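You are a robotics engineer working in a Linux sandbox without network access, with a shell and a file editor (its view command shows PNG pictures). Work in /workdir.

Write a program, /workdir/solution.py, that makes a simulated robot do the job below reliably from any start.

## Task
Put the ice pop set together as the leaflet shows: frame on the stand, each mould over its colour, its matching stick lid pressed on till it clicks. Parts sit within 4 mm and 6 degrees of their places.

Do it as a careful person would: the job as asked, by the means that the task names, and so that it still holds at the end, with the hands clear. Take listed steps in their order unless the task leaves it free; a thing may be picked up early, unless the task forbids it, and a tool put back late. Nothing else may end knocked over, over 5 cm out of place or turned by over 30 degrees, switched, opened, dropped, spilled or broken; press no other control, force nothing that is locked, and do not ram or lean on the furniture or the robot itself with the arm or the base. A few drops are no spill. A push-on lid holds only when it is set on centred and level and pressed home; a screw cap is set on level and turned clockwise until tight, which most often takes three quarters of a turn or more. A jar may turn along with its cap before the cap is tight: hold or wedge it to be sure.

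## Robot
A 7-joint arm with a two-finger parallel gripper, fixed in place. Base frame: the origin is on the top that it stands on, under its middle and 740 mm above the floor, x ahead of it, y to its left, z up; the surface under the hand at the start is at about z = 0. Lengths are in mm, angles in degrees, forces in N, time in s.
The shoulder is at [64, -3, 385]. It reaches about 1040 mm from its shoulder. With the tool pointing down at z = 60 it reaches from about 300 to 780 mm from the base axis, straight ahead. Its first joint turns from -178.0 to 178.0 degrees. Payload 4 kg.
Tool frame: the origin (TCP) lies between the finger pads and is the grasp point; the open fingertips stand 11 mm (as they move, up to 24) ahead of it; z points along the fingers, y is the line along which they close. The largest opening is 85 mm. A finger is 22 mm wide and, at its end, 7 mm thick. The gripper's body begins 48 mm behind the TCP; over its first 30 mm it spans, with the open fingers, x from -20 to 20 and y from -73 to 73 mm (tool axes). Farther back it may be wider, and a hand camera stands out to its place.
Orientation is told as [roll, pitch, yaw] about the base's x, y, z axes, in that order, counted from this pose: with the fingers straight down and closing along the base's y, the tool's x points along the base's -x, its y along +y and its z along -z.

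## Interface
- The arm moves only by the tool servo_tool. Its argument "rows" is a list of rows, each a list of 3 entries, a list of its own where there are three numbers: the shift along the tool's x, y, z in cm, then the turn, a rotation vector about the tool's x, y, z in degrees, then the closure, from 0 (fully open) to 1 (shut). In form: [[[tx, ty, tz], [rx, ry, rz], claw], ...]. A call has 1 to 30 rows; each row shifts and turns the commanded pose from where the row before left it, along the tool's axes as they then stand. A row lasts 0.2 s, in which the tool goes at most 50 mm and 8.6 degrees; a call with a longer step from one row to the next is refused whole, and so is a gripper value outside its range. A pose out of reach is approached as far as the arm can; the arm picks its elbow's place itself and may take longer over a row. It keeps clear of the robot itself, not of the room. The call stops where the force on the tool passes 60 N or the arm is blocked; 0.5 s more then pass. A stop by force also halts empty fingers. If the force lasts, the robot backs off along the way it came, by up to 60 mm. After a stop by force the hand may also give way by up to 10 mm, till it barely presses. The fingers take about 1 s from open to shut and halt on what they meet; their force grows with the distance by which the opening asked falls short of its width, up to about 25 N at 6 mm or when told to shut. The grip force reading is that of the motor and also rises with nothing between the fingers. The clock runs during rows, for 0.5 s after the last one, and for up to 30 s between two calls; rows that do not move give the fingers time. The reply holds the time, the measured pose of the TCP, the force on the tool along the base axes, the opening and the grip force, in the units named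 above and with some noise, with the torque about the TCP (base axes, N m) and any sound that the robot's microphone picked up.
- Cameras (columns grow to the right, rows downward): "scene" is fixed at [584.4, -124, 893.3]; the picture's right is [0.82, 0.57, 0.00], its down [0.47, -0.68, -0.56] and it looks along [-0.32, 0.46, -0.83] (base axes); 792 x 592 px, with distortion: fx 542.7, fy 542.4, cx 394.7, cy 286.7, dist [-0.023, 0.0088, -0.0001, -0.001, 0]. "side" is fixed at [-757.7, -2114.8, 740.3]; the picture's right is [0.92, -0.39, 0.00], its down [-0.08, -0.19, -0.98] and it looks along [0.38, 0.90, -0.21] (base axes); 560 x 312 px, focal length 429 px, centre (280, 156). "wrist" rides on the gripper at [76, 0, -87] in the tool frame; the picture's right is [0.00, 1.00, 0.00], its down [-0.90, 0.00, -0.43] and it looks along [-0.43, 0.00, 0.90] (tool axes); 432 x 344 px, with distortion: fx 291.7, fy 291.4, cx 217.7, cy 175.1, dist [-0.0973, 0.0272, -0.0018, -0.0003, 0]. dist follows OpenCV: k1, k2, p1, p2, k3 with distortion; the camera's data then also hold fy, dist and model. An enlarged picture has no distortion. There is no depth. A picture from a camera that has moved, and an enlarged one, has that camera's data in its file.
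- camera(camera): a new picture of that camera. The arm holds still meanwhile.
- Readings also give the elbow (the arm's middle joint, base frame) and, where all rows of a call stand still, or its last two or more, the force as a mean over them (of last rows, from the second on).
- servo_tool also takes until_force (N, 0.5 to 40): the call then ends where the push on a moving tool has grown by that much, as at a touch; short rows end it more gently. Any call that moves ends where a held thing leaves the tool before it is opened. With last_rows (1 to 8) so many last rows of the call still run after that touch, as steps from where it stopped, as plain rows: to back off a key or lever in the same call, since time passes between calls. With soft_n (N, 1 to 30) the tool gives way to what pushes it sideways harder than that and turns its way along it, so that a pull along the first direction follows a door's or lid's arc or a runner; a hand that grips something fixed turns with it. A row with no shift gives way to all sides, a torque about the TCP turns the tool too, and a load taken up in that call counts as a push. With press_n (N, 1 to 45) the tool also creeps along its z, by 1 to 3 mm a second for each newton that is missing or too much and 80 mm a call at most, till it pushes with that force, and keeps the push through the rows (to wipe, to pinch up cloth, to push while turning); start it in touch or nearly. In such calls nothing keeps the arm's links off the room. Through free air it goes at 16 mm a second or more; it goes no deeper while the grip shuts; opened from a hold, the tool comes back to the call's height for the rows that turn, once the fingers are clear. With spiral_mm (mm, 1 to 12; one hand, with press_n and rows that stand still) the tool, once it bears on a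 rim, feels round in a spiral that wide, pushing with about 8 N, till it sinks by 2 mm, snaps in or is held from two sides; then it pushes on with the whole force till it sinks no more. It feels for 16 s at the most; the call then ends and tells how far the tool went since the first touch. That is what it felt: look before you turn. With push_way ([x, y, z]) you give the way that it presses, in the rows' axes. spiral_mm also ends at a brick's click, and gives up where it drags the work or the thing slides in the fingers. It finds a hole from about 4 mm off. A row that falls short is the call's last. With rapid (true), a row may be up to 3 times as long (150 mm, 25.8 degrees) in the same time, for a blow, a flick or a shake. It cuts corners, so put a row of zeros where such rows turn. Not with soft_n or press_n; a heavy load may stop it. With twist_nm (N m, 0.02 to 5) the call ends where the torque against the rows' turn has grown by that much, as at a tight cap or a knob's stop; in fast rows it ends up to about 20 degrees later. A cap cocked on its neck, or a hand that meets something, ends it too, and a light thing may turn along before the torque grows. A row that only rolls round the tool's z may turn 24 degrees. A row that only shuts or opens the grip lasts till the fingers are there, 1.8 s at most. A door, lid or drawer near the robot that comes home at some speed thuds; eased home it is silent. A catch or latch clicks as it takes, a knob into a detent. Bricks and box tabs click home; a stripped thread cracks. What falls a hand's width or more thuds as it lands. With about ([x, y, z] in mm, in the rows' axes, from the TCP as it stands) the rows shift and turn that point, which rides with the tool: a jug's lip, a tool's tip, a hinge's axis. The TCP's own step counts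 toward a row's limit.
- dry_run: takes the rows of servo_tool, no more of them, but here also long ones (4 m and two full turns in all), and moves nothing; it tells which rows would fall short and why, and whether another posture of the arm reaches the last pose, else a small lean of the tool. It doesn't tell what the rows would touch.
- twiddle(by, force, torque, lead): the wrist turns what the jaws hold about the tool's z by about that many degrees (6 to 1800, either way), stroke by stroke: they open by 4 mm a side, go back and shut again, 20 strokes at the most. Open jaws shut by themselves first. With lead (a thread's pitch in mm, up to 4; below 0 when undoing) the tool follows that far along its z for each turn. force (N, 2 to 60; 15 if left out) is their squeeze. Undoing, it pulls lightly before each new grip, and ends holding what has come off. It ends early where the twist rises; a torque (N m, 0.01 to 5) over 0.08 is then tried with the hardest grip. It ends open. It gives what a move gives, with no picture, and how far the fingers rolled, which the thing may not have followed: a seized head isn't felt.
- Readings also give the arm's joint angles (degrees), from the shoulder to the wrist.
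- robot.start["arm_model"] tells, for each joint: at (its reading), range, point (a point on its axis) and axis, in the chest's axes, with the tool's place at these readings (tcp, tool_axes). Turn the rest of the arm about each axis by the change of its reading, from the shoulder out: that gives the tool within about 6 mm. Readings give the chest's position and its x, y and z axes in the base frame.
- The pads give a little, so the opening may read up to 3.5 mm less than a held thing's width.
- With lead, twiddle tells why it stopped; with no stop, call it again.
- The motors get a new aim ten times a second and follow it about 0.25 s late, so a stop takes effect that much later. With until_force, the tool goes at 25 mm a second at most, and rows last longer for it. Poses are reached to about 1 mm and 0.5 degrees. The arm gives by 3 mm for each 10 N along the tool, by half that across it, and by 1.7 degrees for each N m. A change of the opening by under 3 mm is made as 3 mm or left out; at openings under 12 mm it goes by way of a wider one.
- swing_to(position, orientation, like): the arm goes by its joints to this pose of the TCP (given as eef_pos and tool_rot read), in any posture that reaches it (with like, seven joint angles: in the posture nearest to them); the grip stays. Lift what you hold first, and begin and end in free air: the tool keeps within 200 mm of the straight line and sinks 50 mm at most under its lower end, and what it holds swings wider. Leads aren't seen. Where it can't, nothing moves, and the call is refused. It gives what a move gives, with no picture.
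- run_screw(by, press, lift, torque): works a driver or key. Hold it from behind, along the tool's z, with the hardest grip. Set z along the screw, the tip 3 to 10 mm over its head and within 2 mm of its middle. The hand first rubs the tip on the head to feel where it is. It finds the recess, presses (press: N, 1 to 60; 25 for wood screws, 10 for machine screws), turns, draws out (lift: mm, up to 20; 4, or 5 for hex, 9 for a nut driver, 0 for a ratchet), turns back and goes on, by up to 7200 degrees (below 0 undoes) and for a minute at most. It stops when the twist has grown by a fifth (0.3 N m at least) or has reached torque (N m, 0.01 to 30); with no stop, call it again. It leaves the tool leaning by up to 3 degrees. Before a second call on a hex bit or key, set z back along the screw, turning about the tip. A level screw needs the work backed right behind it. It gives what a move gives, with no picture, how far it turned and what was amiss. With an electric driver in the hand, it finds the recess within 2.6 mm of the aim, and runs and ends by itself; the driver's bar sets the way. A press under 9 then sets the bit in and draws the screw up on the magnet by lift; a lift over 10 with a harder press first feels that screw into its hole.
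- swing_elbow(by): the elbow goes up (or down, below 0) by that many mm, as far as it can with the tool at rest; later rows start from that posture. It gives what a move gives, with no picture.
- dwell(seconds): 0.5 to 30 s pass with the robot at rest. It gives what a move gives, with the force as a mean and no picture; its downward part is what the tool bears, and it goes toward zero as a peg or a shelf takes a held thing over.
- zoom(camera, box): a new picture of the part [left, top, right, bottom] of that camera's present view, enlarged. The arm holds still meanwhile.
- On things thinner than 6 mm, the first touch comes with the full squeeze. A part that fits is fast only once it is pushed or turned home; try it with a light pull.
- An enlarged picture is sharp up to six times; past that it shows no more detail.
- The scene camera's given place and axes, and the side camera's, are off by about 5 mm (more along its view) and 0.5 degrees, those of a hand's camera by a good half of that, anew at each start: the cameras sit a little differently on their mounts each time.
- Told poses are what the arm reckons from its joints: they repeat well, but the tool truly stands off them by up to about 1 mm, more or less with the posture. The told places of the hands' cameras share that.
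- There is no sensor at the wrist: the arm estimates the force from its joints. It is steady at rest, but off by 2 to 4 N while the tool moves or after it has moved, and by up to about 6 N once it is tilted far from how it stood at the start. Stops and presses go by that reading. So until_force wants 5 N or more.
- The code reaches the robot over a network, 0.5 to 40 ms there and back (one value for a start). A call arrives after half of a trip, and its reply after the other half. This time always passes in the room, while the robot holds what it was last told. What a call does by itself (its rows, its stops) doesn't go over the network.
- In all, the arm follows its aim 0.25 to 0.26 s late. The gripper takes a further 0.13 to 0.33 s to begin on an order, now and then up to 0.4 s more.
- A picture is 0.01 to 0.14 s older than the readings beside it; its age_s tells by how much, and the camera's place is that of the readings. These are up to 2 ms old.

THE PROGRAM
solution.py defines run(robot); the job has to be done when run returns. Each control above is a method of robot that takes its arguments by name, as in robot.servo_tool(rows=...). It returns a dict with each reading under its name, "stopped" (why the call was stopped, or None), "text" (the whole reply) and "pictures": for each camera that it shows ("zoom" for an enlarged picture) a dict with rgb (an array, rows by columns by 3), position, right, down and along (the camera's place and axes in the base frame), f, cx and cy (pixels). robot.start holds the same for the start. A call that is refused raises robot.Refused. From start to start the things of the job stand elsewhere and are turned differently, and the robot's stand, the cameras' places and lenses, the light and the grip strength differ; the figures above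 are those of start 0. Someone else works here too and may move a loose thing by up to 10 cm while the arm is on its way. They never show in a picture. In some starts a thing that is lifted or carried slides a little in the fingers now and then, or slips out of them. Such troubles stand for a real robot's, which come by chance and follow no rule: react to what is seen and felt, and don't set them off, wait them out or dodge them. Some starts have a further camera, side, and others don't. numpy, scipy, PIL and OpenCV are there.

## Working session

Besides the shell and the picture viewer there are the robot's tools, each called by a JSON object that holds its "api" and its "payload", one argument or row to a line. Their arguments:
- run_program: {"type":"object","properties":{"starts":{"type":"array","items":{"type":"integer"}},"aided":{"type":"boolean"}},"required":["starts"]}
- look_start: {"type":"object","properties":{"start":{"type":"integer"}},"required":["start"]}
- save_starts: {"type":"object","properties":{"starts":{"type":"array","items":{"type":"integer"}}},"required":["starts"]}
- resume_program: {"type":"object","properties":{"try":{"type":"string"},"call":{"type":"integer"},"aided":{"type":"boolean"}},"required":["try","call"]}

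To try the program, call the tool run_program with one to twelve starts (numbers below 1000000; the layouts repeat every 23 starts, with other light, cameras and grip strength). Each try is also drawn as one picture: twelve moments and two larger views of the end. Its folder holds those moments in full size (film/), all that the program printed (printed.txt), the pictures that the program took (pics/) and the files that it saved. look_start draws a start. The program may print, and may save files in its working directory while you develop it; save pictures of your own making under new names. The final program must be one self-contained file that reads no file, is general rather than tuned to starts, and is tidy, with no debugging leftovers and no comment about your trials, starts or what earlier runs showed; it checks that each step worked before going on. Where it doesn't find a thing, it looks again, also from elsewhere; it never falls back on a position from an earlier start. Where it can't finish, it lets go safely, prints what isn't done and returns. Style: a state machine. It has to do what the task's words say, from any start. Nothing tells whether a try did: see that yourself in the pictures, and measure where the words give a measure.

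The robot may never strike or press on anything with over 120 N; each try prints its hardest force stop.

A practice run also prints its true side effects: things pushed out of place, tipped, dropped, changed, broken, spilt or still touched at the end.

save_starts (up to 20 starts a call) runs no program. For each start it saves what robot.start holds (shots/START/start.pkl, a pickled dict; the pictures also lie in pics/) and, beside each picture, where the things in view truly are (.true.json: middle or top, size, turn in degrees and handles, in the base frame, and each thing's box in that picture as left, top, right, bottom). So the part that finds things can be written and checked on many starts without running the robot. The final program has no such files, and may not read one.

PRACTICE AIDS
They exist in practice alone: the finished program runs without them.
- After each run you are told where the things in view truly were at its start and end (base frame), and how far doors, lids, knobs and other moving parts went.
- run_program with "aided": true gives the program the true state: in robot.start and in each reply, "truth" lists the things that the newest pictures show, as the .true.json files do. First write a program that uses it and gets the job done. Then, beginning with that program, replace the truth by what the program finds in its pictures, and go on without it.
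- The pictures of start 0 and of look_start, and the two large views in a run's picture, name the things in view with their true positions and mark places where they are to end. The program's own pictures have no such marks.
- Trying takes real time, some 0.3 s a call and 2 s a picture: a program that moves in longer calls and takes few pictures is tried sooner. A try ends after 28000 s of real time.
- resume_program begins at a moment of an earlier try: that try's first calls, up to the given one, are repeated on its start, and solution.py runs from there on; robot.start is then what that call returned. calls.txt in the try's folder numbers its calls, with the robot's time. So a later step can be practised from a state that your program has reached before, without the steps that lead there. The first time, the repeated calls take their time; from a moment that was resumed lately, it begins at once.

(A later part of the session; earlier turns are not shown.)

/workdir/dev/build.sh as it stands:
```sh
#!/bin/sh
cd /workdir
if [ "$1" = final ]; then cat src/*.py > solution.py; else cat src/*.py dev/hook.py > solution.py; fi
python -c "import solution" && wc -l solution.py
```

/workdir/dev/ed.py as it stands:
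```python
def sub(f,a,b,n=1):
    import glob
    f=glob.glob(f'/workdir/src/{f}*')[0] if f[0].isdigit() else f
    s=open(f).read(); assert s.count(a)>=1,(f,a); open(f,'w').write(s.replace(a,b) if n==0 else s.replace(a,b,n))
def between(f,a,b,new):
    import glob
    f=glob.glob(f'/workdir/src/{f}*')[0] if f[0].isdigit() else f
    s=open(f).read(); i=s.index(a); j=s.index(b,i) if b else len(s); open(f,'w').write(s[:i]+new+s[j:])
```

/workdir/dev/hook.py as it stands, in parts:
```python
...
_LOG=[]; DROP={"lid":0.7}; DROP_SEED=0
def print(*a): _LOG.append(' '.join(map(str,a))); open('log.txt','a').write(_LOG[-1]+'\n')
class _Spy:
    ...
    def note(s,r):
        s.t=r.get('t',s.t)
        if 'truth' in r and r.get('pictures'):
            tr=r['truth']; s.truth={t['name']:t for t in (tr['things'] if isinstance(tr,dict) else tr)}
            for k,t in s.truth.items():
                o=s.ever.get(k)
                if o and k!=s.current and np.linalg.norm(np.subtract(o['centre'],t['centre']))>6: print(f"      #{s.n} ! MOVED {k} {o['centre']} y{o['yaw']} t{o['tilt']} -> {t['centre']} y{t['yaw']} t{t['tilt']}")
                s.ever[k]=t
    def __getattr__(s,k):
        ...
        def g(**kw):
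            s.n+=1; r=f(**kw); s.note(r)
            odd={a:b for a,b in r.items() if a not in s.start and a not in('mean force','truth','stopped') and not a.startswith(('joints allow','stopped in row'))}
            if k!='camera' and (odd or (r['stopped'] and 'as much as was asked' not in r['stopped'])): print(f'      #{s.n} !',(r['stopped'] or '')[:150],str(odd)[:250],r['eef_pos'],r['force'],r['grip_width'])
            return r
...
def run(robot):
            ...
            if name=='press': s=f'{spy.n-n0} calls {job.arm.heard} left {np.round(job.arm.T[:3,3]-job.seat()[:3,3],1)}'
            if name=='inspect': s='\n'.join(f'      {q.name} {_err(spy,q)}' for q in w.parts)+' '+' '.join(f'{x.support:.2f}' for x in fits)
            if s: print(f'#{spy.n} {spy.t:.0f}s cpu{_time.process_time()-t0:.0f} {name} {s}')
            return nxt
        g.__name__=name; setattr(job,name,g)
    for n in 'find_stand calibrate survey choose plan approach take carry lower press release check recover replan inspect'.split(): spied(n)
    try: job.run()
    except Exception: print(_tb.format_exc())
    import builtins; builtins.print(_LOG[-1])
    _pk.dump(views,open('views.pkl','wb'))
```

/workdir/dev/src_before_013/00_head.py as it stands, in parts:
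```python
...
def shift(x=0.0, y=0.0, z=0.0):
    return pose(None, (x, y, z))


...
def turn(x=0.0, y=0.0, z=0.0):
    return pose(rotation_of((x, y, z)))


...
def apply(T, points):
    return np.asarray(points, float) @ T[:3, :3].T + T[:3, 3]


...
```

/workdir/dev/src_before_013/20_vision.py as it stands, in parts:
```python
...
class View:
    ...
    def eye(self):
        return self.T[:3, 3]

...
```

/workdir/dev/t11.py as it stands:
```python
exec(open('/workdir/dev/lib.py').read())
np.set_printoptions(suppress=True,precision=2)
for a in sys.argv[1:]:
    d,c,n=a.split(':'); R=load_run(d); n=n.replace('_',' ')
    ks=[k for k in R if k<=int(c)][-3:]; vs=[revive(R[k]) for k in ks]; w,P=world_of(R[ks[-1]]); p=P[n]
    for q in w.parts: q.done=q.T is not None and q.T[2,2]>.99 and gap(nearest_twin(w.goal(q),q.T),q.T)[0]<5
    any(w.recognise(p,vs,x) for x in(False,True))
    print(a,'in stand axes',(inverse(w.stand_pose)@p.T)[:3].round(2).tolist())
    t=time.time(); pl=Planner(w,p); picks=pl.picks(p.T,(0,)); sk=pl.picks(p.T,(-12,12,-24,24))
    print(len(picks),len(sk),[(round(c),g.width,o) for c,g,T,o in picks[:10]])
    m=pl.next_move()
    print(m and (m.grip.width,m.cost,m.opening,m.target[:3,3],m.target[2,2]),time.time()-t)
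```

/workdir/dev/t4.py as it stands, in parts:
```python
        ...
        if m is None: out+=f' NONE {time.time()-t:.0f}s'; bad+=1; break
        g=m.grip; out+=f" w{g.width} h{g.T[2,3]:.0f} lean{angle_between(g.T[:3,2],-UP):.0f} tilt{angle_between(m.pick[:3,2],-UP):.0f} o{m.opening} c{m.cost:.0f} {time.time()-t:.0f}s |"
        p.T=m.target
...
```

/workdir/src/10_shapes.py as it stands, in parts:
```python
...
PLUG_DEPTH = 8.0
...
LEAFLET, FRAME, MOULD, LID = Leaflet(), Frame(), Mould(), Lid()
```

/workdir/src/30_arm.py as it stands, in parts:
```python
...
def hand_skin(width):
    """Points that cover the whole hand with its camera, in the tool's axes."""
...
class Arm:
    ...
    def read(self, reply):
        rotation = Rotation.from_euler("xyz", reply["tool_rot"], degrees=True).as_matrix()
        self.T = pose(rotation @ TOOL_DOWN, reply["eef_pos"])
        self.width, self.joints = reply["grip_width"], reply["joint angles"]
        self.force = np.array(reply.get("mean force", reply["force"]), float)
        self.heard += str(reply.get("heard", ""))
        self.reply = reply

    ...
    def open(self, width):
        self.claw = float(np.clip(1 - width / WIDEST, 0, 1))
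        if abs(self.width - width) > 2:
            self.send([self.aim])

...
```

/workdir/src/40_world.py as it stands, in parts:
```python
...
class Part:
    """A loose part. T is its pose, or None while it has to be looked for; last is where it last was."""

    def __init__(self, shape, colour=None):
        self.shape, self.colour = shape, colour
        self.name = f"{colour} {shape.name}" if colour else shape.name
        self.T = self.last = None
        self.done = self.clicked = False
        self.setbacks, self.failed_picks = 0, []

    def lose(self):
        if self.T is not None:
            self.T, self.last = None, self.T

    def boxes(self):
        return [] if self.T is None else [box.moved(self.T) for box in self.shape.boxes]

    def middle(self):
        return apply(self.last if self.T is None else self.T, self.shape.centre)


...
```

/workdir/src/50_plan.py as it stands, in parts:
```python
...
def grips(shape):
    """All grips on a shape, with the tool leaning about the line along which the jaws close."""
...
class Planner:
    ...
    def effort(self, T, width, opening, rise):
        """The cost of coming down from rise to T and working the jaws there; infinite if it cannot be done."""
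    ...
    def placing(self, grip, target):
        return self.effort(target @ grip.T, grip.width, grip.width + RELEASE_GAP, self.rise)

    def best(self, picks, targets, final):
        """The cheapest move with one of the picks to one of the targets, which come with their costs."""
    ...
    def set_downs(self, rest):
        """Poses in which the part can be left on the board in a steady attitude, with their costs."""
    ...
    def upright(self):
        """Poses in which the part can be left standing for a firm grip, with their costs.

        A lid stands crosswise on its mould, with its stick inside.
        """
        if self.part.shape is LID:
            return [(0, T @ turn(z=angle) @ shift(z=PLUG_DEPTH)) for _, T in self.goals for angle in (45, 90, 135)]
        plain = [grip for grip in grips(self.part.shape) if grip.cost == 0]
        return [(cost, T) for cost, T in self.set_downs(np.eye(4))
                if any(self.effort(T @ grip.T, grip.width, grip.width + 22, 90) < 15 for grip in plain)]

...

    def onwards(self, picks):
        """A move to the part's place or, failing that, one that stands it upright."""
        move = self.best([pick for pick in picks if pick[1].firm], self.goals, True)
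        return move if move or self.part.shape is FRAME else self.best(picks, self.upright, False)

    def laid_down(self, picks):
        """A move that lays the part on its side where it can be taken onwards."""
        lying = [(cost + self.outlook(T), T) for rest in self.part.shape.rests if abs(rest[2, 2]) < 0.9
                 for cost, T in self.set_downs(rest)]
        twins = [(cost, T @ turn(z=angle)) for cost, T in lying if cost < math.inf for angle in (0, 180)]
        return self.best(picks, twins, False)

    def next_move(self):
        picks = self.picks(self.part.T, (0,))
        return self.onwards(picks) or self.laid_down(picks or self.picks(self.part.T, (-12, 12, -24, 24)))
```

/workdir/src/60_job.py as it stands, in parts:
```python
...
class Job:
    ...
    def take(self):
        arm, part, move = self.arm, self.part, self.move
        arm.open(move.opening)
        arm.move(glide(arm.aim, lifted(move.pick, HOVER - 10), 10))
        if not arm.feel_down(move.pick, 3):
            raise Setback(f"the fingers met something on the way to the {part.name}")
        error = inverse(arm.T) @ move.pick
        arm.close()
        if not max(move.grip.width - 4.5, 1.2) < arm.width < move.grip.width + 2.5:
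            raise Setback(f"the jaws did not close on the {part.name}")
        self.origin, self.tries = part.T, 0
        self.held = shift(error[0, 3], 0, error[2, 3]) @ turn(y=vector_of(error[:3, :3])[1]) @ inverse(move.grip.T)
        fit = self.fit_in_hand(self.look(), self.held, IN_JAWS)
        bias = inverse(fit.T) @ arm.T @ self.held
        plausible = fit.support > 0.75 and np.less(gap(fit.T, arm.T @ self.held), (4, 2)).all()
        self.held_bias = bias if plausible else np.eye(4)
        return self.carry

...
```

```bash
cd /workdir; cat > /tmp/e4.py <<'E'
exec(open('/workdir/dev/ed.py').read())
between('50','''        A lid stands crosswise''','    def onwards(self','''        A lid stands crosswise on its mould, with its stick inside, or any way round in its hole in the holder.
        """
        if self.part.shape is LID:
            found = [(0, T @ turn(z=angle) @ shift(z=PLUG_DEPTH)) for _, T in self.goals for angle in range(45, 136, 15)]
            home = self.part.home
            in_holder = home is not None and home[2, 2] > 0.99
            return found + ([(15, home @ turn(z=angle)) for angle in range(0, 360, 20)] if in_holder else [])
        plain = [grip for grip in grips(self.part.shape) if grip.cost == 0]
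        return [(cost, T) for cost, T in self.set_downs(np.eye(4))
                if any(self.effort(T @ grip.T, grip.width, grip.width + 22, 90) < 15 for grip in plain)]

    def lying(self, rest):
        """Poses in which the part can be left lying, with the cost of standing it upright from there."""
        targets, righting, found = self.set_downs(rest), [], []
        for grip in grips(self.part.shape) if targets else ():
            if apply(targets[0][1] @ grip.T, hand_skin(grip.width))[:, 2].min() > BOARD_TOP:
                costs = (extra + self.placing(grip, T) for extra, T in self.upright)
                righting.append((grip.cost + next(filter(math.isfinite, costs), math.inf), grip))
        for extra, T in targets:
            least = math.inf
            for cost, grip in righting:
                if cost < least:
                    least = min(least, cost + self.effort(T @ grip.T, grip.width, grip.width + 22, 90))
            if least < math.inf:
                found += [(extra + least, T), (extra + least, T @ turn(z=180))]
        return found

''')
between('50','''        lying = [(cost + self.outlook''','    def next_move','''        rests = [rest for rest in self.part.shape.rests if abs(rest[2, 2]) < 0.9]
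        return self.best(picks, [target for rest in rests for target in self.lying(rest)], False)

''')
sub('40','''T is its pose, or None while it has to be looked for; last is where it last was."""''','''T is its pose, or None while it has to be looked for.

    last is where it last was, and home where it was first taken from.
    """''')
sub('40','self.T = self.last = None','self.T = self.last = self.home = None')
sub('60','''        self.origin, self.tries = part.T, 0
''','''        self.origin, self.tries = part.T, 0
        if part.home is None:
            part.home = part.T
''')
sub('/workdir/dev/t4.py',"    p.T=U;","    p.home=p.T; p.T=U;")
sub('/workdir/dev/t4.py','''{time.time()-t:.0f}s |"''','''{time.time()-t:.0f}s z{m.target[2,3]:.0f}|"''')
sub('/workdir/dev/t11.py',"    any(w.rec","    p.home=w.board@shift(-55,-235,80)\n    any(w.rec")
E
python /tmp/e4.py; (python dev/t11.py 012_start16:307:blue_lid 012_start3:473:purple_lid; timeout 450 python dev/t4.py m 1 14) > /tmp/o1 2>&1 & timeout 550 python dev/t4.py l 1 24; wait; cat /tmp/o1
```

```text
10 purple lid at [ -11. -321.   85.] axis -180/107: w12 h-27 lean105 tilt2 o34 c197 7s z29| w26 h22 lean75 tilt32 o48 c96 1s z115|
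1 orange lid at [  75. -243.   85.] axis 105/107: w26 h22 lean75 tilt32 o48 c115 1s z80|
21 orange lid at [  83. -102.   27.] axis -170/107: w26 h16 lean90 tilt17 o48 c197 5s z29| w26 h22 lean75 tilt32 o48 c112 1s z80|
8 purple lid at [-119. -189.   27.] axis -148/107: w12 h-58 lean120 tilt13 o21 c231 5s z29| w26 h22 lean75 tilt32 o48 c97 1s z115|
13 purple lid at [  31. -362.   85.] axis 11/107: w26 h22 lean75 tilt32 o48 c109 1s z115|
10 orange lid at [  38. -154.   27.] axis -52/107: w12 h-24 lean90 tilt17 o34 c220 6s z29| w26 h22 lean75 tilt32 o48 c113 1s z80|
8 purple lid at [   0. -264.   85.] axis -173/107: w12 h-27 lean105 tilt2 o34 c199 5s z29| w26 h22 lean75 tilt32 o48 c97 1s z115|
18 purple lid at [   5. -329.   85.] axis -10/107: w26 h22 lean75 tilt32 o48 c123 1s z115|
3 purple lid at [  -6. -270.   85.] axis 174/107: w12 h-27 lean105 tilt2 o34 c199 5s z29| w26 h22 lean75 tilt32 o48 c97 1s z115|
2 purple lid at [ -64. -161.   27.] axis -78/107: w50 h-0 lean105 tilt2 o72 c237 6s z29| w26 h22 lean75 tilt32 o48 c112 1s z80|
21 orange lid at [  19. -102.   27.] axis -55/107: w26 h22 lean75 tilt32 o48 c128 2s z80|
18 blue lid at [ -18. -248.   85.] axis 151/107: w12 h-32 lean120 tilt13 o34 c206 4s z29| w26 h22 lean75 tilt32 o48 c96 1s z115|
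11 blue lid at [ -55. -227.   85.] axis 142/107: w12 h-32 lean120 tilt13 o34 c207 4s z29| w26 h22 lean75 tilt32 o48 c96 1s z115|
21 green lid at [  30. -149.   27.] axis 10/107: w4 h1 lean90 tilt17 o26 c214 5s z29| w26 h22 lean75 tilt32 o48 c97 1s z115|
10 purple lid at [  27. -193.   85.] axis -102/107: w26 h22 lean75 tilt32 o48 c98 1s z115|
5 red lid at [ -90. -311.   85.] axis -96/107: w26 h22 lean75 tilt32 o48 c119 1s z115|
2 yellow lid at [   5. -269.   85.] axis 6/107: w12 h-24 lean90 tilt17 o34 c213 5s z29| w26 h22 lean75 tilt32 o48 c102 1s z115|
3 orange lid at [ 36. -41.  27.] axis -151/107: w12 h-27 lean105 tilt2 o34 c209 5s z29| w26 h22 lean75 tilt32 o48 c113 1s z80|
18 orange lid at [ 33. -16.  27.] axis 98/107: w12 h-59 lean135 tilt28 o34 c224 5s z29| w26 h22 lean75 tilt32 o48 c112 1s z80|
7 red lid at [ -81. -151.   27.] axis 153/107: w12 h-30 lean105 tilt2 o26 c262 5s z29| w26 h22 lean75 tilt32 o48 c111 1s z80|
21 orange lid at [  68. -118.   27.] axis -102/107: w26 h22 lean75 tilt32 o48 c113 1s z80|
1 blue lid at [ -80. -244.   85.] axis 10/107: w26 h16 lean90 tilt17 o48 c186 5s z29| w26 h22 lean75 tilt32 o48 c98 1s z115|
3 blue lid at [-129. -209.   27.] axis 36/107: w12 h-47 lean75 tilt32 o34 c209 4s z29| w26 h22 lean75 tilt32 o48 c98 1s z115|
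12 green lid at [ 102. -237.   85.] axis -14/107: w26 h22 lean75 tilt32 o48 c119 1s z80|
bad 0 of 24
012_start16:307:blue_lid in stand axes [[0.55, -0.06, -0.83, 37.39], [0.17, 0.98, 0.05, 11.46], [0.82, -0.17, 0.55, 81.93]]
1 17 [(138, 12, 34)]
(12, np.float64(158.66585208717535), 34, array([239.77, 320.34, 115.83]), np.float64(0.9999999832326678)) 8.267299175262451
012_start3:473:purple_lid in stand axes [[0.32, -0.31, -0.89, 58.48], [0.02, 0.95, -0.32, 1.97], [0.95, 0.09, 0.31, 69.38]]
6 0 [(137, 12, 21), (142, 12, 21), (147, 12, 21), (153, 12, 21), (179, 12, 21), (160, 12, 21)]
(12, np.float64(151.85153383507958), 21, array([238.6 , 152.24, 116.01]), np.float64(0.9999998329490297)) 4.790916442871094
10 purple mould at [ -97. -105.  108.] axis 0/0: w24 h85 lean0 tilt0 o46 c4 1s z22|
9 orange mould at [-127.    6.   87.] axis -11/89: w24 h82 lean50 tilt39 o46 c54 1s z14| w24 h85 lean0 tilt0 o46 c4 0s z22|
3 red mould at [-88.  74. 108.] axis 0/0: w24 h85 lean0 tilt0 o46 c3 0s z22|
14 red mould at [-23.  75.  77.] axis 148/89: w44 h84 lean50 tilt39 o66 c83 2s z14| w24 h85 lean0 tilt0 o46 c2 0s z22|
6 orange mould at [-110.  176.   56.] axis 0/0: w24 h85 lean0 tilt0 o46 c4 0s z22|
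11 yellow mould at [ 15. 167.  56.] axis 0/0: w24 h85 lean0 tilt0 o46 c5 0s z22|
13 green mould at [-99. 101. 108.] axis 0/0: w24 h85 lean0 tilt0 o46 c4 0s z22|
3 yellow mould at [-64. -71. 108.] axis 0/0: w24 h85 lean0 tilt0 o46 c4 0s z22|
9 orange mould at [-52.  89. 108.] axis 0/0: w24 h85 lean0 tilt0 o46 c4 0s z22|
22 purple mould at [-166.  261.   25.] axis 21/89: w44 h77 lean75 tilt14 o66 c112 1s z14| w24 h85 lean0 tilt0 o46 c4 0s z22|
16 red mould at [177. 218.  25.] axis -136/89: w44 h84 lean50 tilt39 o58 c87 1s z14| w24 h85 lean0 tilt0 o46 c2 0s z22|
22 yellow mould at [-63. -92. 108.] axis 0/0: w24 h85 lean0 tilt0 o46 c5 0s z22|
0 blue mould at [-13. 145.  56.] axis 0/0: w24 h85 lean0 tilt0 o46 c3 0s z22|
9 green mould at [-102.  105.   87.] axis -64/89: w22 h30 lean40 tilt49 o44 c85 1s z14| w24 h85 lean0 tilt0 o46 c4 0s z22|
bad 0 of 14
```

```bash
cd /workdir; tail -18 runs/013_start6/calls.txt | tr '\n' ';'; cat > /tmp/e5.py <<'E'
exec(open('/workdir/dev/ed.py').read())
h='/workdir/dev/hook.py'
sub(h,'''            s.n+=1; r=f(**kw); s.note(r)
''','''            s.n+=1; t0=_time.time(); r=f(**kw); s.note(r)
            if k=='dry_run':
                s.dry+=_time.time()-t0
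                if 'would fall short' in r: print(f'      #{s.n} ! DRY {len(kw["rows"])} rows', r['would fall short'][:170])
                return r
            if k=='swing_to': print(f'      #{s.n} ! SWING',r['joint angles'])
            if abs(r['joint angles'][2])>max(60,s.j3+5): s.j3=abs(r['joint angles'][2]); print(f'      #{s.n} ! j3',r['joint angles'])
''')
sub(h,'s.n=0;','s.n=0; s.dry=0; s.j3=0;')
sub(h,'    import builtins; builtins.print(_LOG[-1])',"    import builtins; builtins.print(_LOG[-1]); print(f'dry {spy.dry:.0f}s')")
E
python /tmp/e5.py; dev/build.sh; cat dev/odd.py
```

```text
193 280.7 s camera;194 282.7 s servo_tool;195 282.8 s camera;196 286.8 s servo_tool;197 287.9 s servo_tool;198 288.0 s dry_run;199 288.0 s dry_run;200 288.8 s swing_elbow;201 289.7 s swing_elbow;202 289.7 s dry_run;203 301.2 s swing_to;204 303.5 s servo_tool;205 306.4 s servo_tool;206 312.2 s servo_tool;207 314.5 s servo_tool;208 319.9 s servo_tool;209 323.4 s servo_tool;210 324.7 s servo_tool;1795 solution.py
import sys,glob,re,os
for d in sorted(sum((glob.glob(f'/workdir/runs/{a}*') for a in sys.argv[1:]),[])):
    f=d+'/log.txt' if os.path.exists(d+'/log.txt') else d+'/printed.txt'
    L=open(f).read().split('\n'); print('==',os.path.basename(d))
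    sv=False
    for l in L:
        l=re.sub(r' +',' ',l).replace('[ ','[')
        if ' inspect ' in l: sv=True
        if sv and l.startswith(' ') and '#' not in l and 'lost' not in l: continue
        m=re.search(r'ERR \[([^\]]*)\] (\S+)',l); bad=False
        if m: bad=max(abs(float(x)) for x in m.group(1).split())>2.5 or abs(float(m.group(2)))>3
        m=re.search(r'slid \[([^\]]*)\]',l)
        if m: bad|=max(abs(float(x)) for x in m.group(1).split())>1.5
        m=re.search(r'(approach|check|take) .* (\d\.\d\d)/\d\.\d\d$',l)
        if m: bad|=float(m.group(2))<0.68
        routine=re.match(r'#\d+ \d+s cpu\d+ (approach|check|take|carry|lower|press|survey|inspect|calibrate)',l) or (' plan ' in l and 'final True' in l) or (l.startswith(' ') and 'lost' not in l and '!' not in l and 'gone' not in l) or "'snap'" in l or not l
        if 'leaflet None' in l: bad=True
        if bad or not routine: print(l[:190])
```

{"api": "run_program", "payload": {
  "starts": [2,3,6,7,12,16],
  "aided": true
}}

```text
start 2: the program ran to its end; ended at 3 s after 4 calls; force stops 0; side effects: none; picture: runs/014_start2/film.png
truly, at the start (base frame, mm): white frame middle [405.0, 370.0, 34.0], turned -90.0 degrees; red pop mould middle [469.0, 727.0, 57.0], turned -34.0 degrees; orange pop mould middle [184.0, 673.0, 57.0], turned 129.0 degrees; yellow pop mould middle [435.0, 629.0, 57.0], turned -4.0 degrees; green pop mould middle [357.0, 665.0, 57.0], turned 91.0 degrees; blue pop mould middle [353.0, 741.0, 57.0], turned -107.0 degrees; purple pop mould middle [168.0, 527.0, 57.0], turned 72.0 degrees; red stick lid middle [245.0, 50.0, 66.0], turned -90.0 degrees; orange stick lid middle [395.0, 135.0, 66.0], turned -90.0 degrees; yellow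 stick lid middle [320.0, 135.0, 66.0], turned -90.0 degrees; green stick lid middle [395.0, 50.0, 66.0], turned -90.0 degrees; blue stick lid middle [245.0, 135.0, 66.0], turned -90.0 degrees; purple stick lid middle [320.0, 50.0, 66.0], turned -90.0 degrees; steel stand middle [225.0, 370.0, 43.0], turned -90.0 degrees; grey prep board middle [300.0, 370.0, 36.0], turned -90.0 degrees; leaflet middle [596.0, 462.0, 133.0], turned -90.0 degrees
truly, at the end (base frame, mm): white frame middle [405.0, 370.0, 34.0], turned -90.0 degrees; red pop mould middle [469.0, 727.0, 57.0], turned -34.0 degrees; orange pop mould middle [184.0, 673.0, 57.0], turned 129.0 degrees; yellow pop mould middle [435.0, 629.0, 57.0], turned -4.0 degrees; green pop mould middle [357.0, 665.0, 57.0], turned 91.0 degrees; blue pop mould middle [353.0, 741.0, 57.0], turned -107.0 degrees; purple pop mould middle [168.0, 527.0, 57.0], turned 72.0 degrees; red stick lid middle [245.0, 50.0, 66.0], turned -90.0 degrees; orange stick lid middle [395.0, 135.0, 66.0], turned -90.0 degrees; yellow stick lid middle [320.0, 135.0, 66.0], turned -90.0 degrees; green stick lid middle [395.0, 50.0, 66.0], turned -90.0 degrees; blue stick lid middle [245.0, 135.0, 66.0], turned -90.0 degrees; purple stick lid middle [320.0, 50.0, 66.0], turned -90.0 degrees; steel stand middle [225.0, 370.0, 43.0], turned -90.0 degrees; grey prep board middle [300.0, 370.0, 36.0], turned -90.0 degrees; leaflet middle [596.0, 462.0, 133.0], turned -90.0 degrees
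Traceback (most recent call last):
  File "solution.py", line 1792, in run
    try: job.run()
         ~~~~~~~^^
  File "solution.py", line 1277, in run
    state = state()
  File "solution.py", line 1776, in g
    nxt=f(); p=job.part; s=''
  File "solution.py", line 1435, in calibrate
    views.append(self.look())
                 ~~~~~~~~~^^
  File "solution.py", line 1746, in look
    v=ol(*a); v.call=spy.n
  File "solution.py", line 1294, in look
    view = self.view_of(self.robot.camera(camera=camera), camera)
                        ~~~~~~~~~~~~~~~~~^^^^^^^^^^^^^^^
  File "solution.py", line 1722, in g
    if abs(r['joint angles'][2])>max(60,s.j3+5): s.j3=abs(r['joint angles'][2]); print(f'      #{s.n} ! j3',r['joint angles'])
           ~^^^^^^^^^^^^^^^^
KeyError: 'joint angles'

start 3: the program ran to its end; ended at 4 s after 4 calls; force stops 0; side effects: none; picture: runs/014_start3/film.png
truly, at the start (base frame, mm): white frame middle [455.0, 220.0, 34.0], turned -90.0 degrees; red pop mould middle [370.0, 455.0, 57.0], turned -90.0 degrees; orange pop mould middle [196.0, 472.0, 57.0], turned -137.0 degrees; yellow pop mould middle [526.0, 459.0, 57.0], turned 162.0 degrees; green pop mould middle [438.0, 601.0, 57.0], turned -74.0 degrees; blue pop mould middle [336.0, 617.0, 57.0], turned 61.0 degrees; purple pop mould middle [261.0, 617.0, 57.0], turned -142.0 degrees; red stick lid middle [295.0, -100.0, 66.0], turned -90.0 degrees; orange stick lid middle [445.0, -15.0, 66.0], turned -90.0 degrees; yellow stick lid middle [370.0, -15.0, 66.0], turned -90.0 degrees; green stick lid middle [445.0, -100.0, 66.0], turned -90.0 degrees; blue stick lid middle [295.0, -15.0, 66.0], turned -90.0 degrees; purple stick lid middle [370.0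, -100.0, 66.0], turned -90.0 degrees; steel stand middle [275.0, 220.0, 43.0], turned -90.0 degrees
truly, at the end (base frame, mm): white frame middle [455.0, 220.0, 34.0], turned -90.0 degrees; red pop mould middle [370.0, 455.0, 57.0], turned -90.0 degrees; orange pop mould middle [196.0, 472.0, 57.0], turned -137.0 degrees; yellow pop mould middle [526.0, 459.0, 57.0], turned 162.0 degrees; green pop mould middle [438.0, 601.0, 57.0], turned -74.0 degrees; blue pop mould middle [336.0, 617.0, 57.0], turned 61.0 degrees; purple pop mould middle [261.0, 617.0, 57.0], turned -142.0 degrees; red stick lid middle [295.0, -100.0, 66.0], turned -90.0 degrees; orange stick lid middle [445.0, -15.0, 66.0], turned -90.0 degrees; yellow stick lid middle [370.0, -15.0, 66.0], turned -90.0 degrees; green stick lid middle [445.0, -100.0, 66.0], turned -90.0 degrees; blue stick lid middle [295.0, -15.0, 66.0], turned -90.0 degrees; purple stick lid middle [370.0, -100.0, 66.0], turned -90.0 degrees; steel stand middle [275.0, 220.0, 43.0], turned -90.0 degrees; grey prep board middle [350.0, 220.0, 36.0], turned -90.0 degrees; leaflet middle [663.0, 222.0, 133.0], turned -89.0 degrees
Traceback (most recent call last):
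  File "solution.py", line 1792, in run
    try: job.run()
         ~~~~~~~^^
  File "solution.py", line 1277, in run
    state = state()
  File "solution.py", line 1776, in g
    nxt=f(); p=job.part; s=''
  File "solution.py", line 1435, in calibrate
    views.append(self.look())
                 ~~~~~~~~~^^
  File "solution.py", line 1746, in look
    v=ol(*a); v.call=spy.n
  File "solution.py", line 1294, in look
    view = self.view_of(self.robot.camera(camera=camera), camera)
                        ~~~~~~~~~~~~~~~~~^^^^^^^^^^^^^^^
  File "solution.py", line 1722, in g
    if abs(r['joint angles'][2])>max(60,s.j3+5): s.j3=abs(r['joint angles'][2]); print(f'      #{s.n} ! j3',r['joint angles'])
           ~^^^^^^^^^^^^^^^^
KeyError: 'joint angles'

start 6: the program ran to its end; ended at 9 s after 4 calls; force stops 0; side effects: none; picture: runs/014_start6/film.png
truly, at the start (base frame, mm): white frame middle [619.0, 46.0, 34.0], turned -135.0 degrees; red pop mould middle [725.0, 272.0, 57.0], turned -135.0 degrees; orange pop mould middle [603.0, 393.0, 57.0], turned 62.0 degrees; yellow pop mould middle [635.0, 269.0, 57.0], turned 35.0 degrees; green pop mould middle [788.0, 433.0, 57.0], turned 29.0 degrees; blue pop mould middle [964.0, 189.0, 11.0], turned 58.0 degrees; purple pop mould middle [672.0, 325.0, 57.0], turned -135.0 degrees; red stick lid middle [279.0, -67.0, 66.0], turned -135.0 degrees; orange stick lid middle [445.0, -113.0, 66.0], turned -135.0 degrees; yellow stick lid middle [392.0, -60.0, 66.0], turned -135.0 degrees; green stick lid middle [385.0, -173.0, 66.0], turned -135.0 degrees; blue stick lid middle [339.0, -7.0, 66.0], turned -135.0 degrees; purple stick lid middle [332.0, -120.0, 66.0], turned -135.0 degrees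; leaflet middle [713.0, -146.0, 133.0], turned -133.0 degrees; grey prep board middle [544.0, 120.0, 36.0], turned -135.0 degrees; steel stand middle [491.0, 173.0, 43.0], turned -135.0 degrees
truly, at the end (base frame, mm): white frame middle [619.0, 46.0, 34.0], turned -135.0 degrees; red pop mould middle [725.0, 272.0, 57.0], turned -135.0 degrees; orange pop mould middle [603.0, 393.0, 57.0], turned 62.0 degrees; yellow pop mould middle [635.0, 269.0, 57.0], turned 35.0 degrees; green pop mould middle [788.0, 433.0, 57.0], turned 29.0 degrees; blue pop mould middle [964.0, 189.0, 11.0], turned 58.0 degrees; purple pop mould middle [672.0, 325.0, 57.0], turned -135.0 degrees; red stick lid middle [279.0, -67.0, 66.0], turned -135.0 degrees; orange stick lid middle [445.0, -113.0, 66.0], turned -135.0 degrees; yellow stick lid middle [392.0, -60.0, 66.0], turned -135.0 degrees; green stick lid middle [385.0, -173.0, 66.0], turned -135.0 degrees; blue stick lid middle [339.0, -7.0, 66.0], turned -135.0 degrees; purple stick lid middle [332.0, -120.0, 66.0], turned -135.0 degrees; steel stand middle [491.0, 173.0, 43.0], turned -135.0 degrees; grey prep board middle [544.0, 120.0, 36.0], turned -135.0 degrees; leaflet middle [713.0, -146.0, 133.0], turned -133.0 degrees
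Traceback (most recent call last):
  File "solution.py", line 1792, in run
    try: job.run()
         ~~~~~~~^^
  File "solution.py", line 1277, in run
    state = state()
  File "solution.py", line 1776, in g
    nxt=f(); p=job.part; s=''
  File "solution.py", line 1435, in calibrate
    views.append(self.look())
                 ~~~~~~~~~^^
  File "solution.py", line 1746, in look
    v=ol(*a); v.call=spy.n
  File "solution.py", line 1294, in look
    view = self.view_of(self.robot.camera(camera=camera), camera)
                        ~~~~~~~~~~~~~~~~~^^^^^^^^^^^^^^^
  File "solution.py", line 1722, in g
    if abs(r['joint angles'][2])>max(60,s.j3+5): s.j3=abs(r['joint angles'][2]); print(f'      #{s.n} ! j3',r['joint angles'])
           ~^^^^^^^^^^^^^^^^
KeyError: 'joint angles'

start 7: the program ran to its end; ended at 5 s after 4 calls; force stops 0; side effects: none; picture: runs/014_start7/film.png
truly, at the start (base frame, mm): white frame middle [455.0, 370.0, 34.0], turned -90.0 degrees; red pop mould middle [370.0, 605.0, 57.0], turned -90.0 degrees; orange pop mould middle [259.0, 690.0, 57.0], turned -120.0 degrees; yellow pop mould middle [466.0, 760.0, 57.0], turned 22.0 degrees; green pop mould middle [345.0, 774.0, 57.0], turned 165.0 degrees; blue pop mould middle [502.0, 681.0, 57.0], turned -146.0 degrees; purple pop mould middle [205.0, 539.0, 57.0], turned 130.0 degrees; red stick lid middle [295.0, 50.0, 66.0], turned -90.0 degrees; orange stick lid middle [445.0, 135.0, 66.0], turned -90.0 degrees; yellow stick lid middle [370.0, 135.0, 66.0], turned -90.0 degrees; green stick lid middle [445.0, 50.0, 66.0], turned -90.0 degrees; blue stick lid middle [295.0, 135.0, 66.0], turned -90.0 degrees; purple stick lid middle [370.0, 50.0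, 66.0], turned -90.0 degrees; grey prep board middle [350.0, 370.0, 36.0], turned -90.0 degrees; steel stand middle [275.0, 370.0, 43.0], turned -90.0 degrees; leaflet middle [663.0, 392.0, 133.0], turned -90.0 degrees
truly, at the end (base frame, mm): white frame middle [455.0, 370.0, 34.0], turned -90.0 degrees; red pop mould middle [370.0, 605.0, 57.0], turned -90.0 degrees; orange pop mould middle [259.0, 690.0, 57.0], turned -120.0 degrees; yellow pop mould middle [466.0, 760.0, 57.0], turned 22.0 degrees; green pop mould middle [345.0, 774.0, 57.0], turned 165.0 degrees; blue pop mould middle [502.0, 681.0, 57.0], turned -146.0 degrees; purple pop mould middle [205.0, 539.0, 57.0], turned 130.0 degrees; red stick lid middle [295.0, 50.0, 66.0], turned -90.0 degrees; orange stick lid middle [445.0, 135.0, 66.0], turned -90.0 degrees; yellow stick lid middle [370.0, 135.0, 66.0], turned -90.0 degrees; green stick lid middle [445.0, 50.0, 66.0], turned -90.0 degrees; blue stick lid middle [295.0, 135.0, 66.0], turned -90.0 degrees; purple stick lid middle [370.0, 50.0, 66.0], turned -90.0 degrees; steel stand middle [275.0, 370.0, 43.0], turned -90.0 degrees; grey prep board middle [350.0, 370.0, 36.0], turned -90.0 degrees; leaflet middle [663.0, 392.0, 133.0], turned -90.0 degrees
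Traceback (most recent call last):
  File "solution.py", line 1792, in run
    try: job.run()
         ~~~~~~~^^
  File "solution.py", line 1277, in run
    state = state()
  File "solution.py", line 1776, in g
    nxt=f(); p=job.part; s=''
  File "solution.py", line 1435, in calibrate
    views.append(self.look())
                 ~~~~~~~~~^^
  File "solution.py", line 1746, in look
    v=ol(*a); v.call=spy.n
  File "solution.py", line 1294, in look
    view = self.view_of(self.robot.camera(camera=camera), camera)
                        ~~~~~~~~~~~~~~~~~^^^^^^^^^^^^^^^
  File "solution.py", line 1722, in g
    if abs(r['joint angles'][2])>max(60,s.j3+5): s.j3=abs(r['joint angles'][2]); print(f'      #{s.n} ! j3',r['joint angles'])
           ~^^^^^^^^^^^^^^^^
KeyError: 'joint angles'

start 12: the program ran to its end; ended at 3 s after 4 calls; force stops 0; side effects: none; picture: runs/014_start12/film.png
truly, at the start (base frame, mm): white frame middle [405.0, 270.0, 34.0], turned -90.0 degrees; red pop mould middle [373.0, 640.0, 57.0], turned -81.0 degrees; orange pop mould middle [194.0, 560.0, 57.0], turned -88.0 degrees; yellow pop mould middle [439.0, 547.0, 57.0], turned -40.0 degrees; green pop mould middle [290.0, 677.0, 57.0], turned -151.0 degrees; blue pop mould middle [465.0, 632.0, 57.0], turned 178.0 degrees; purple pop mould middle [169.0, 476.0, 57.0], turned 156.0 degrees; red stick lid middle [245.0, -50.0, 66.0], turned -90.0 degrees; orange stick lid middle [395.0, 35.0, 66.0], turned -90.0 degrees; yellow stick lid middle [320.0, 35.0, 66.0], turned -90.0 degrees; green stick lid middle [395.0, -50.0, 66.0], turned -90.0 degrees; blue stick lid middle [245.0, 35.0, 66.0], turned -90.0 degrees; purple stick lid middle [320.0,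 -50.0, 66.0], turned -90.0 degrees; steel stand middle [225.0, 270.0, 43.0], turned -90.0 degrees; grey prep board middle [300.0, 270.0, 36.0], turned -90.0 degrees; leaflet middle [605.0, 278.0, 133.0], turned -93.0 degrees
truly, at the end (base frame, mm): white frame middle [405.0, 270.0, 34.0], turned -90.0 degrees; red pop mould middle [373.0, 640.0, 57.0], turned -81.0 degrees; orange pop mould middle [194.0, 560.0, 57.0], turned -88.0 degrees; yellow pop mould middle [439.0, 547.0, 57.0], turned -40.0 degrees; green pop mould middle [290.0, 677.0, 57.0], turned -151.0 degrees; blue pop mould middle [465.0, 632.0, 57.0], turned 178.0 degrees; purple pop mould middle [169.0, 476.0, 57.0], turned 156.0 degrees; red stick lid middle [245.0, -50.0, 66.0], turned -90.0 degrees; orange stick lid middle [395.0, 35.0, 66.0], turned -90.0 degrees; yellow stick lid middle [320.0, 35.0, 66.0], turned -90.0 degrees; green stick lid middle [395.0, -50.0, 66.0], turned -90.0 degrees; blue stick lid middle [245.0, 35.0, 66.0], turned -90.0 degrees; purple stick lid middle [320.0, -50.0, 66.0], turned -90.0 degrees; steel stand middle [225.0, 270.0, 43.0], turned -90.0 degrees; grey prep board middle [300.0, 270.0, 36.0], turned -90.0 degrees; leaflet middle [605.0, 278.0, 133.0], turned -93.0 degrees
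Traceback (most recent call last):
  File "solution.py", line 1792, in run
    try: job.run()
         ~~~~~~~^^
  File "solution.py", line 1277, in run
    state = state()
  File "solution.py", line 1776, in g
    nxt=f(); p=job.part; s=''
  File "solution.py", line 1435, in calibrate
    views.append(self.look())
                 ~~~~~~~~~^^
  File "solution.py", line 1746, in look
    v=ol(*a); v.call=spy.n
  File "solution.py", line 1294, in look
    view = self.view_of(self.robot.camera(camera=camera), camera)
                        ~~~~~~~~~~~~~~~~~^^^^^^^^^^^^^^^
  File "solution.py", line 1722, in g
    if abs(r['joint angles'][2])>max(60,s.j3+5): s.j3=abs(r['joint angles'][2]); print(f'      #{s.n} ! j3',r['joint angles'])
           ~^^^^^^^^^^^^^^^^
KeyError: 'joint angles'

start 16: the program ran to its end; ended at 3 s after 4 calls; force stops 0; side effects: none; picture: runs/014_start16/film.png
truly, at the start (base frame, mm): white frame middle [455.0, 320.0, 34.0], turned -90.0 degrees; red pop mould middle [511.0, 585.0, 57.0], turned 92.0 degrees; orange pop mould middle [224.0, 539.0, 57.0], turned 147.0 degrees; yellow pop mould middle [445.0, 555.0, 57.0], turned -90.0 degrees; green pop mould middle [502.0, 711.0, 57.0], turned 133.0 degrees; blue pop mould middle [321.0, 673.0, 57.0], turned 151.0 degrees; purple pop mould middle [295.0, 555.0, 57.0], turned -90.0 degrees; red stick lid middle [295.0, 0.0, 66.0], turned -90.0 degrees; orange stick lid middle [445.0, 85.0, 66.0], turned -90.0 degrees; yellow stick lid middle [370.0, 85.0, 66.0], turned -90.0 degrees; green stick lid middle [445.0, 0.0, 66.0], turned -90.0 degrees; blue stick lid middle [295.0, 85.0, 66.0], turned -90.0 degrees; purple stick lid middle [370.0, 0.0, 66.0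], turned -90.0 degrees; steel stand middle [275.0, 320.0, 43.0], turned -90.0 degrees; grey prep board middle [350.0, 320.0, 36.0], turned -90.0 degrees
truly, at the end (base frame, mm): white frame middle [455.0, 320.0, 34.0], turned -90.0 degrees; red pop mould middle [511.0, 585.0, 57.0], turned 92.0 degrees; orange pop mould middle [224.0, 539.0, 57.0], turned 147.0 degrees; yellow pop mould middle [445.0, 555.0, 57.0], turned -90.0 degrees; green pop mould middle [502.0, 711.0, 57.0], turned 133.0 degrees; blue pop mould middle [321.0, 673.0, 57.0], turned 151.0 degrees; purple pop mould middle [295.0, 555.0, 57.0], turned -90.0 degrees; red stick lid middle [295.0, 0.0, 66.0], turned -90.0 degrees; orange stick lid middle [445.0, 85.0, 66.0], turned -90.0 degrees; yellow stick lid middle [370.0, 85.0, 66.0], turned -90.0 degrees; green stick lid middle [445.0, 0.0, 66.0], turned -90.0 degrees; blue stick lid middle [295.0, 85.0, 66.0], turned -90.0 degrees; purple stick lid middle [370.0, 0.0, 66.0], turned -90.0 degrees; steel stand middle [275.0, 320.0, 43.0], turned -90.0 degrees; grey prep board middle [350.0, 320.0, 36.0], turned -90.0 degrees; leaflet middle [663.0, 266.0, 133.0], turned -89.0 degrees
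Traceback (most recent call last):
  File "solution.py", line 1792, in run
    try: job.run()
         ~~~~~~~^^
  File "solution.py", line 1277, in run
    state = state()
  File "solution.py", line 1776, in g
    nxt=f(); p=job.part; s=''
  File "solution.py", line 1435, in calibrate
    views.append(self.look())
                 ~~~~~~~~~^^
  File "solution.py", line 1746, in look
    v=ol(*a); v.call=spy.n
  File "solution.py", line 1294, in look
    view = self.view_of(self.robot.camera(camera=camera), camera)
                        ~~~~~~~~~~~~~~~~~^^^^^^^^^^^^^^^
  File "solution.py", line 1722, in g
    if abs(r['joint angles'][2])>max(60,s.j3+5): s.j3=abs(r['joint angles'][2]); print(f'      #{s.n} ! j3',r['joint angles'])
           ~^^^^^^^^^^^^^^^^
KeyError: 'joint angles'
```

```bash
cd /workdir; sed -i "s/if abs(r\['joint angles'\]\[2\])>max/if 'joint angles' in r and abs(r['joint angles'][2])>max/" dev/hook.py; dev/build.sh
```

```text
1795 solution.py
```

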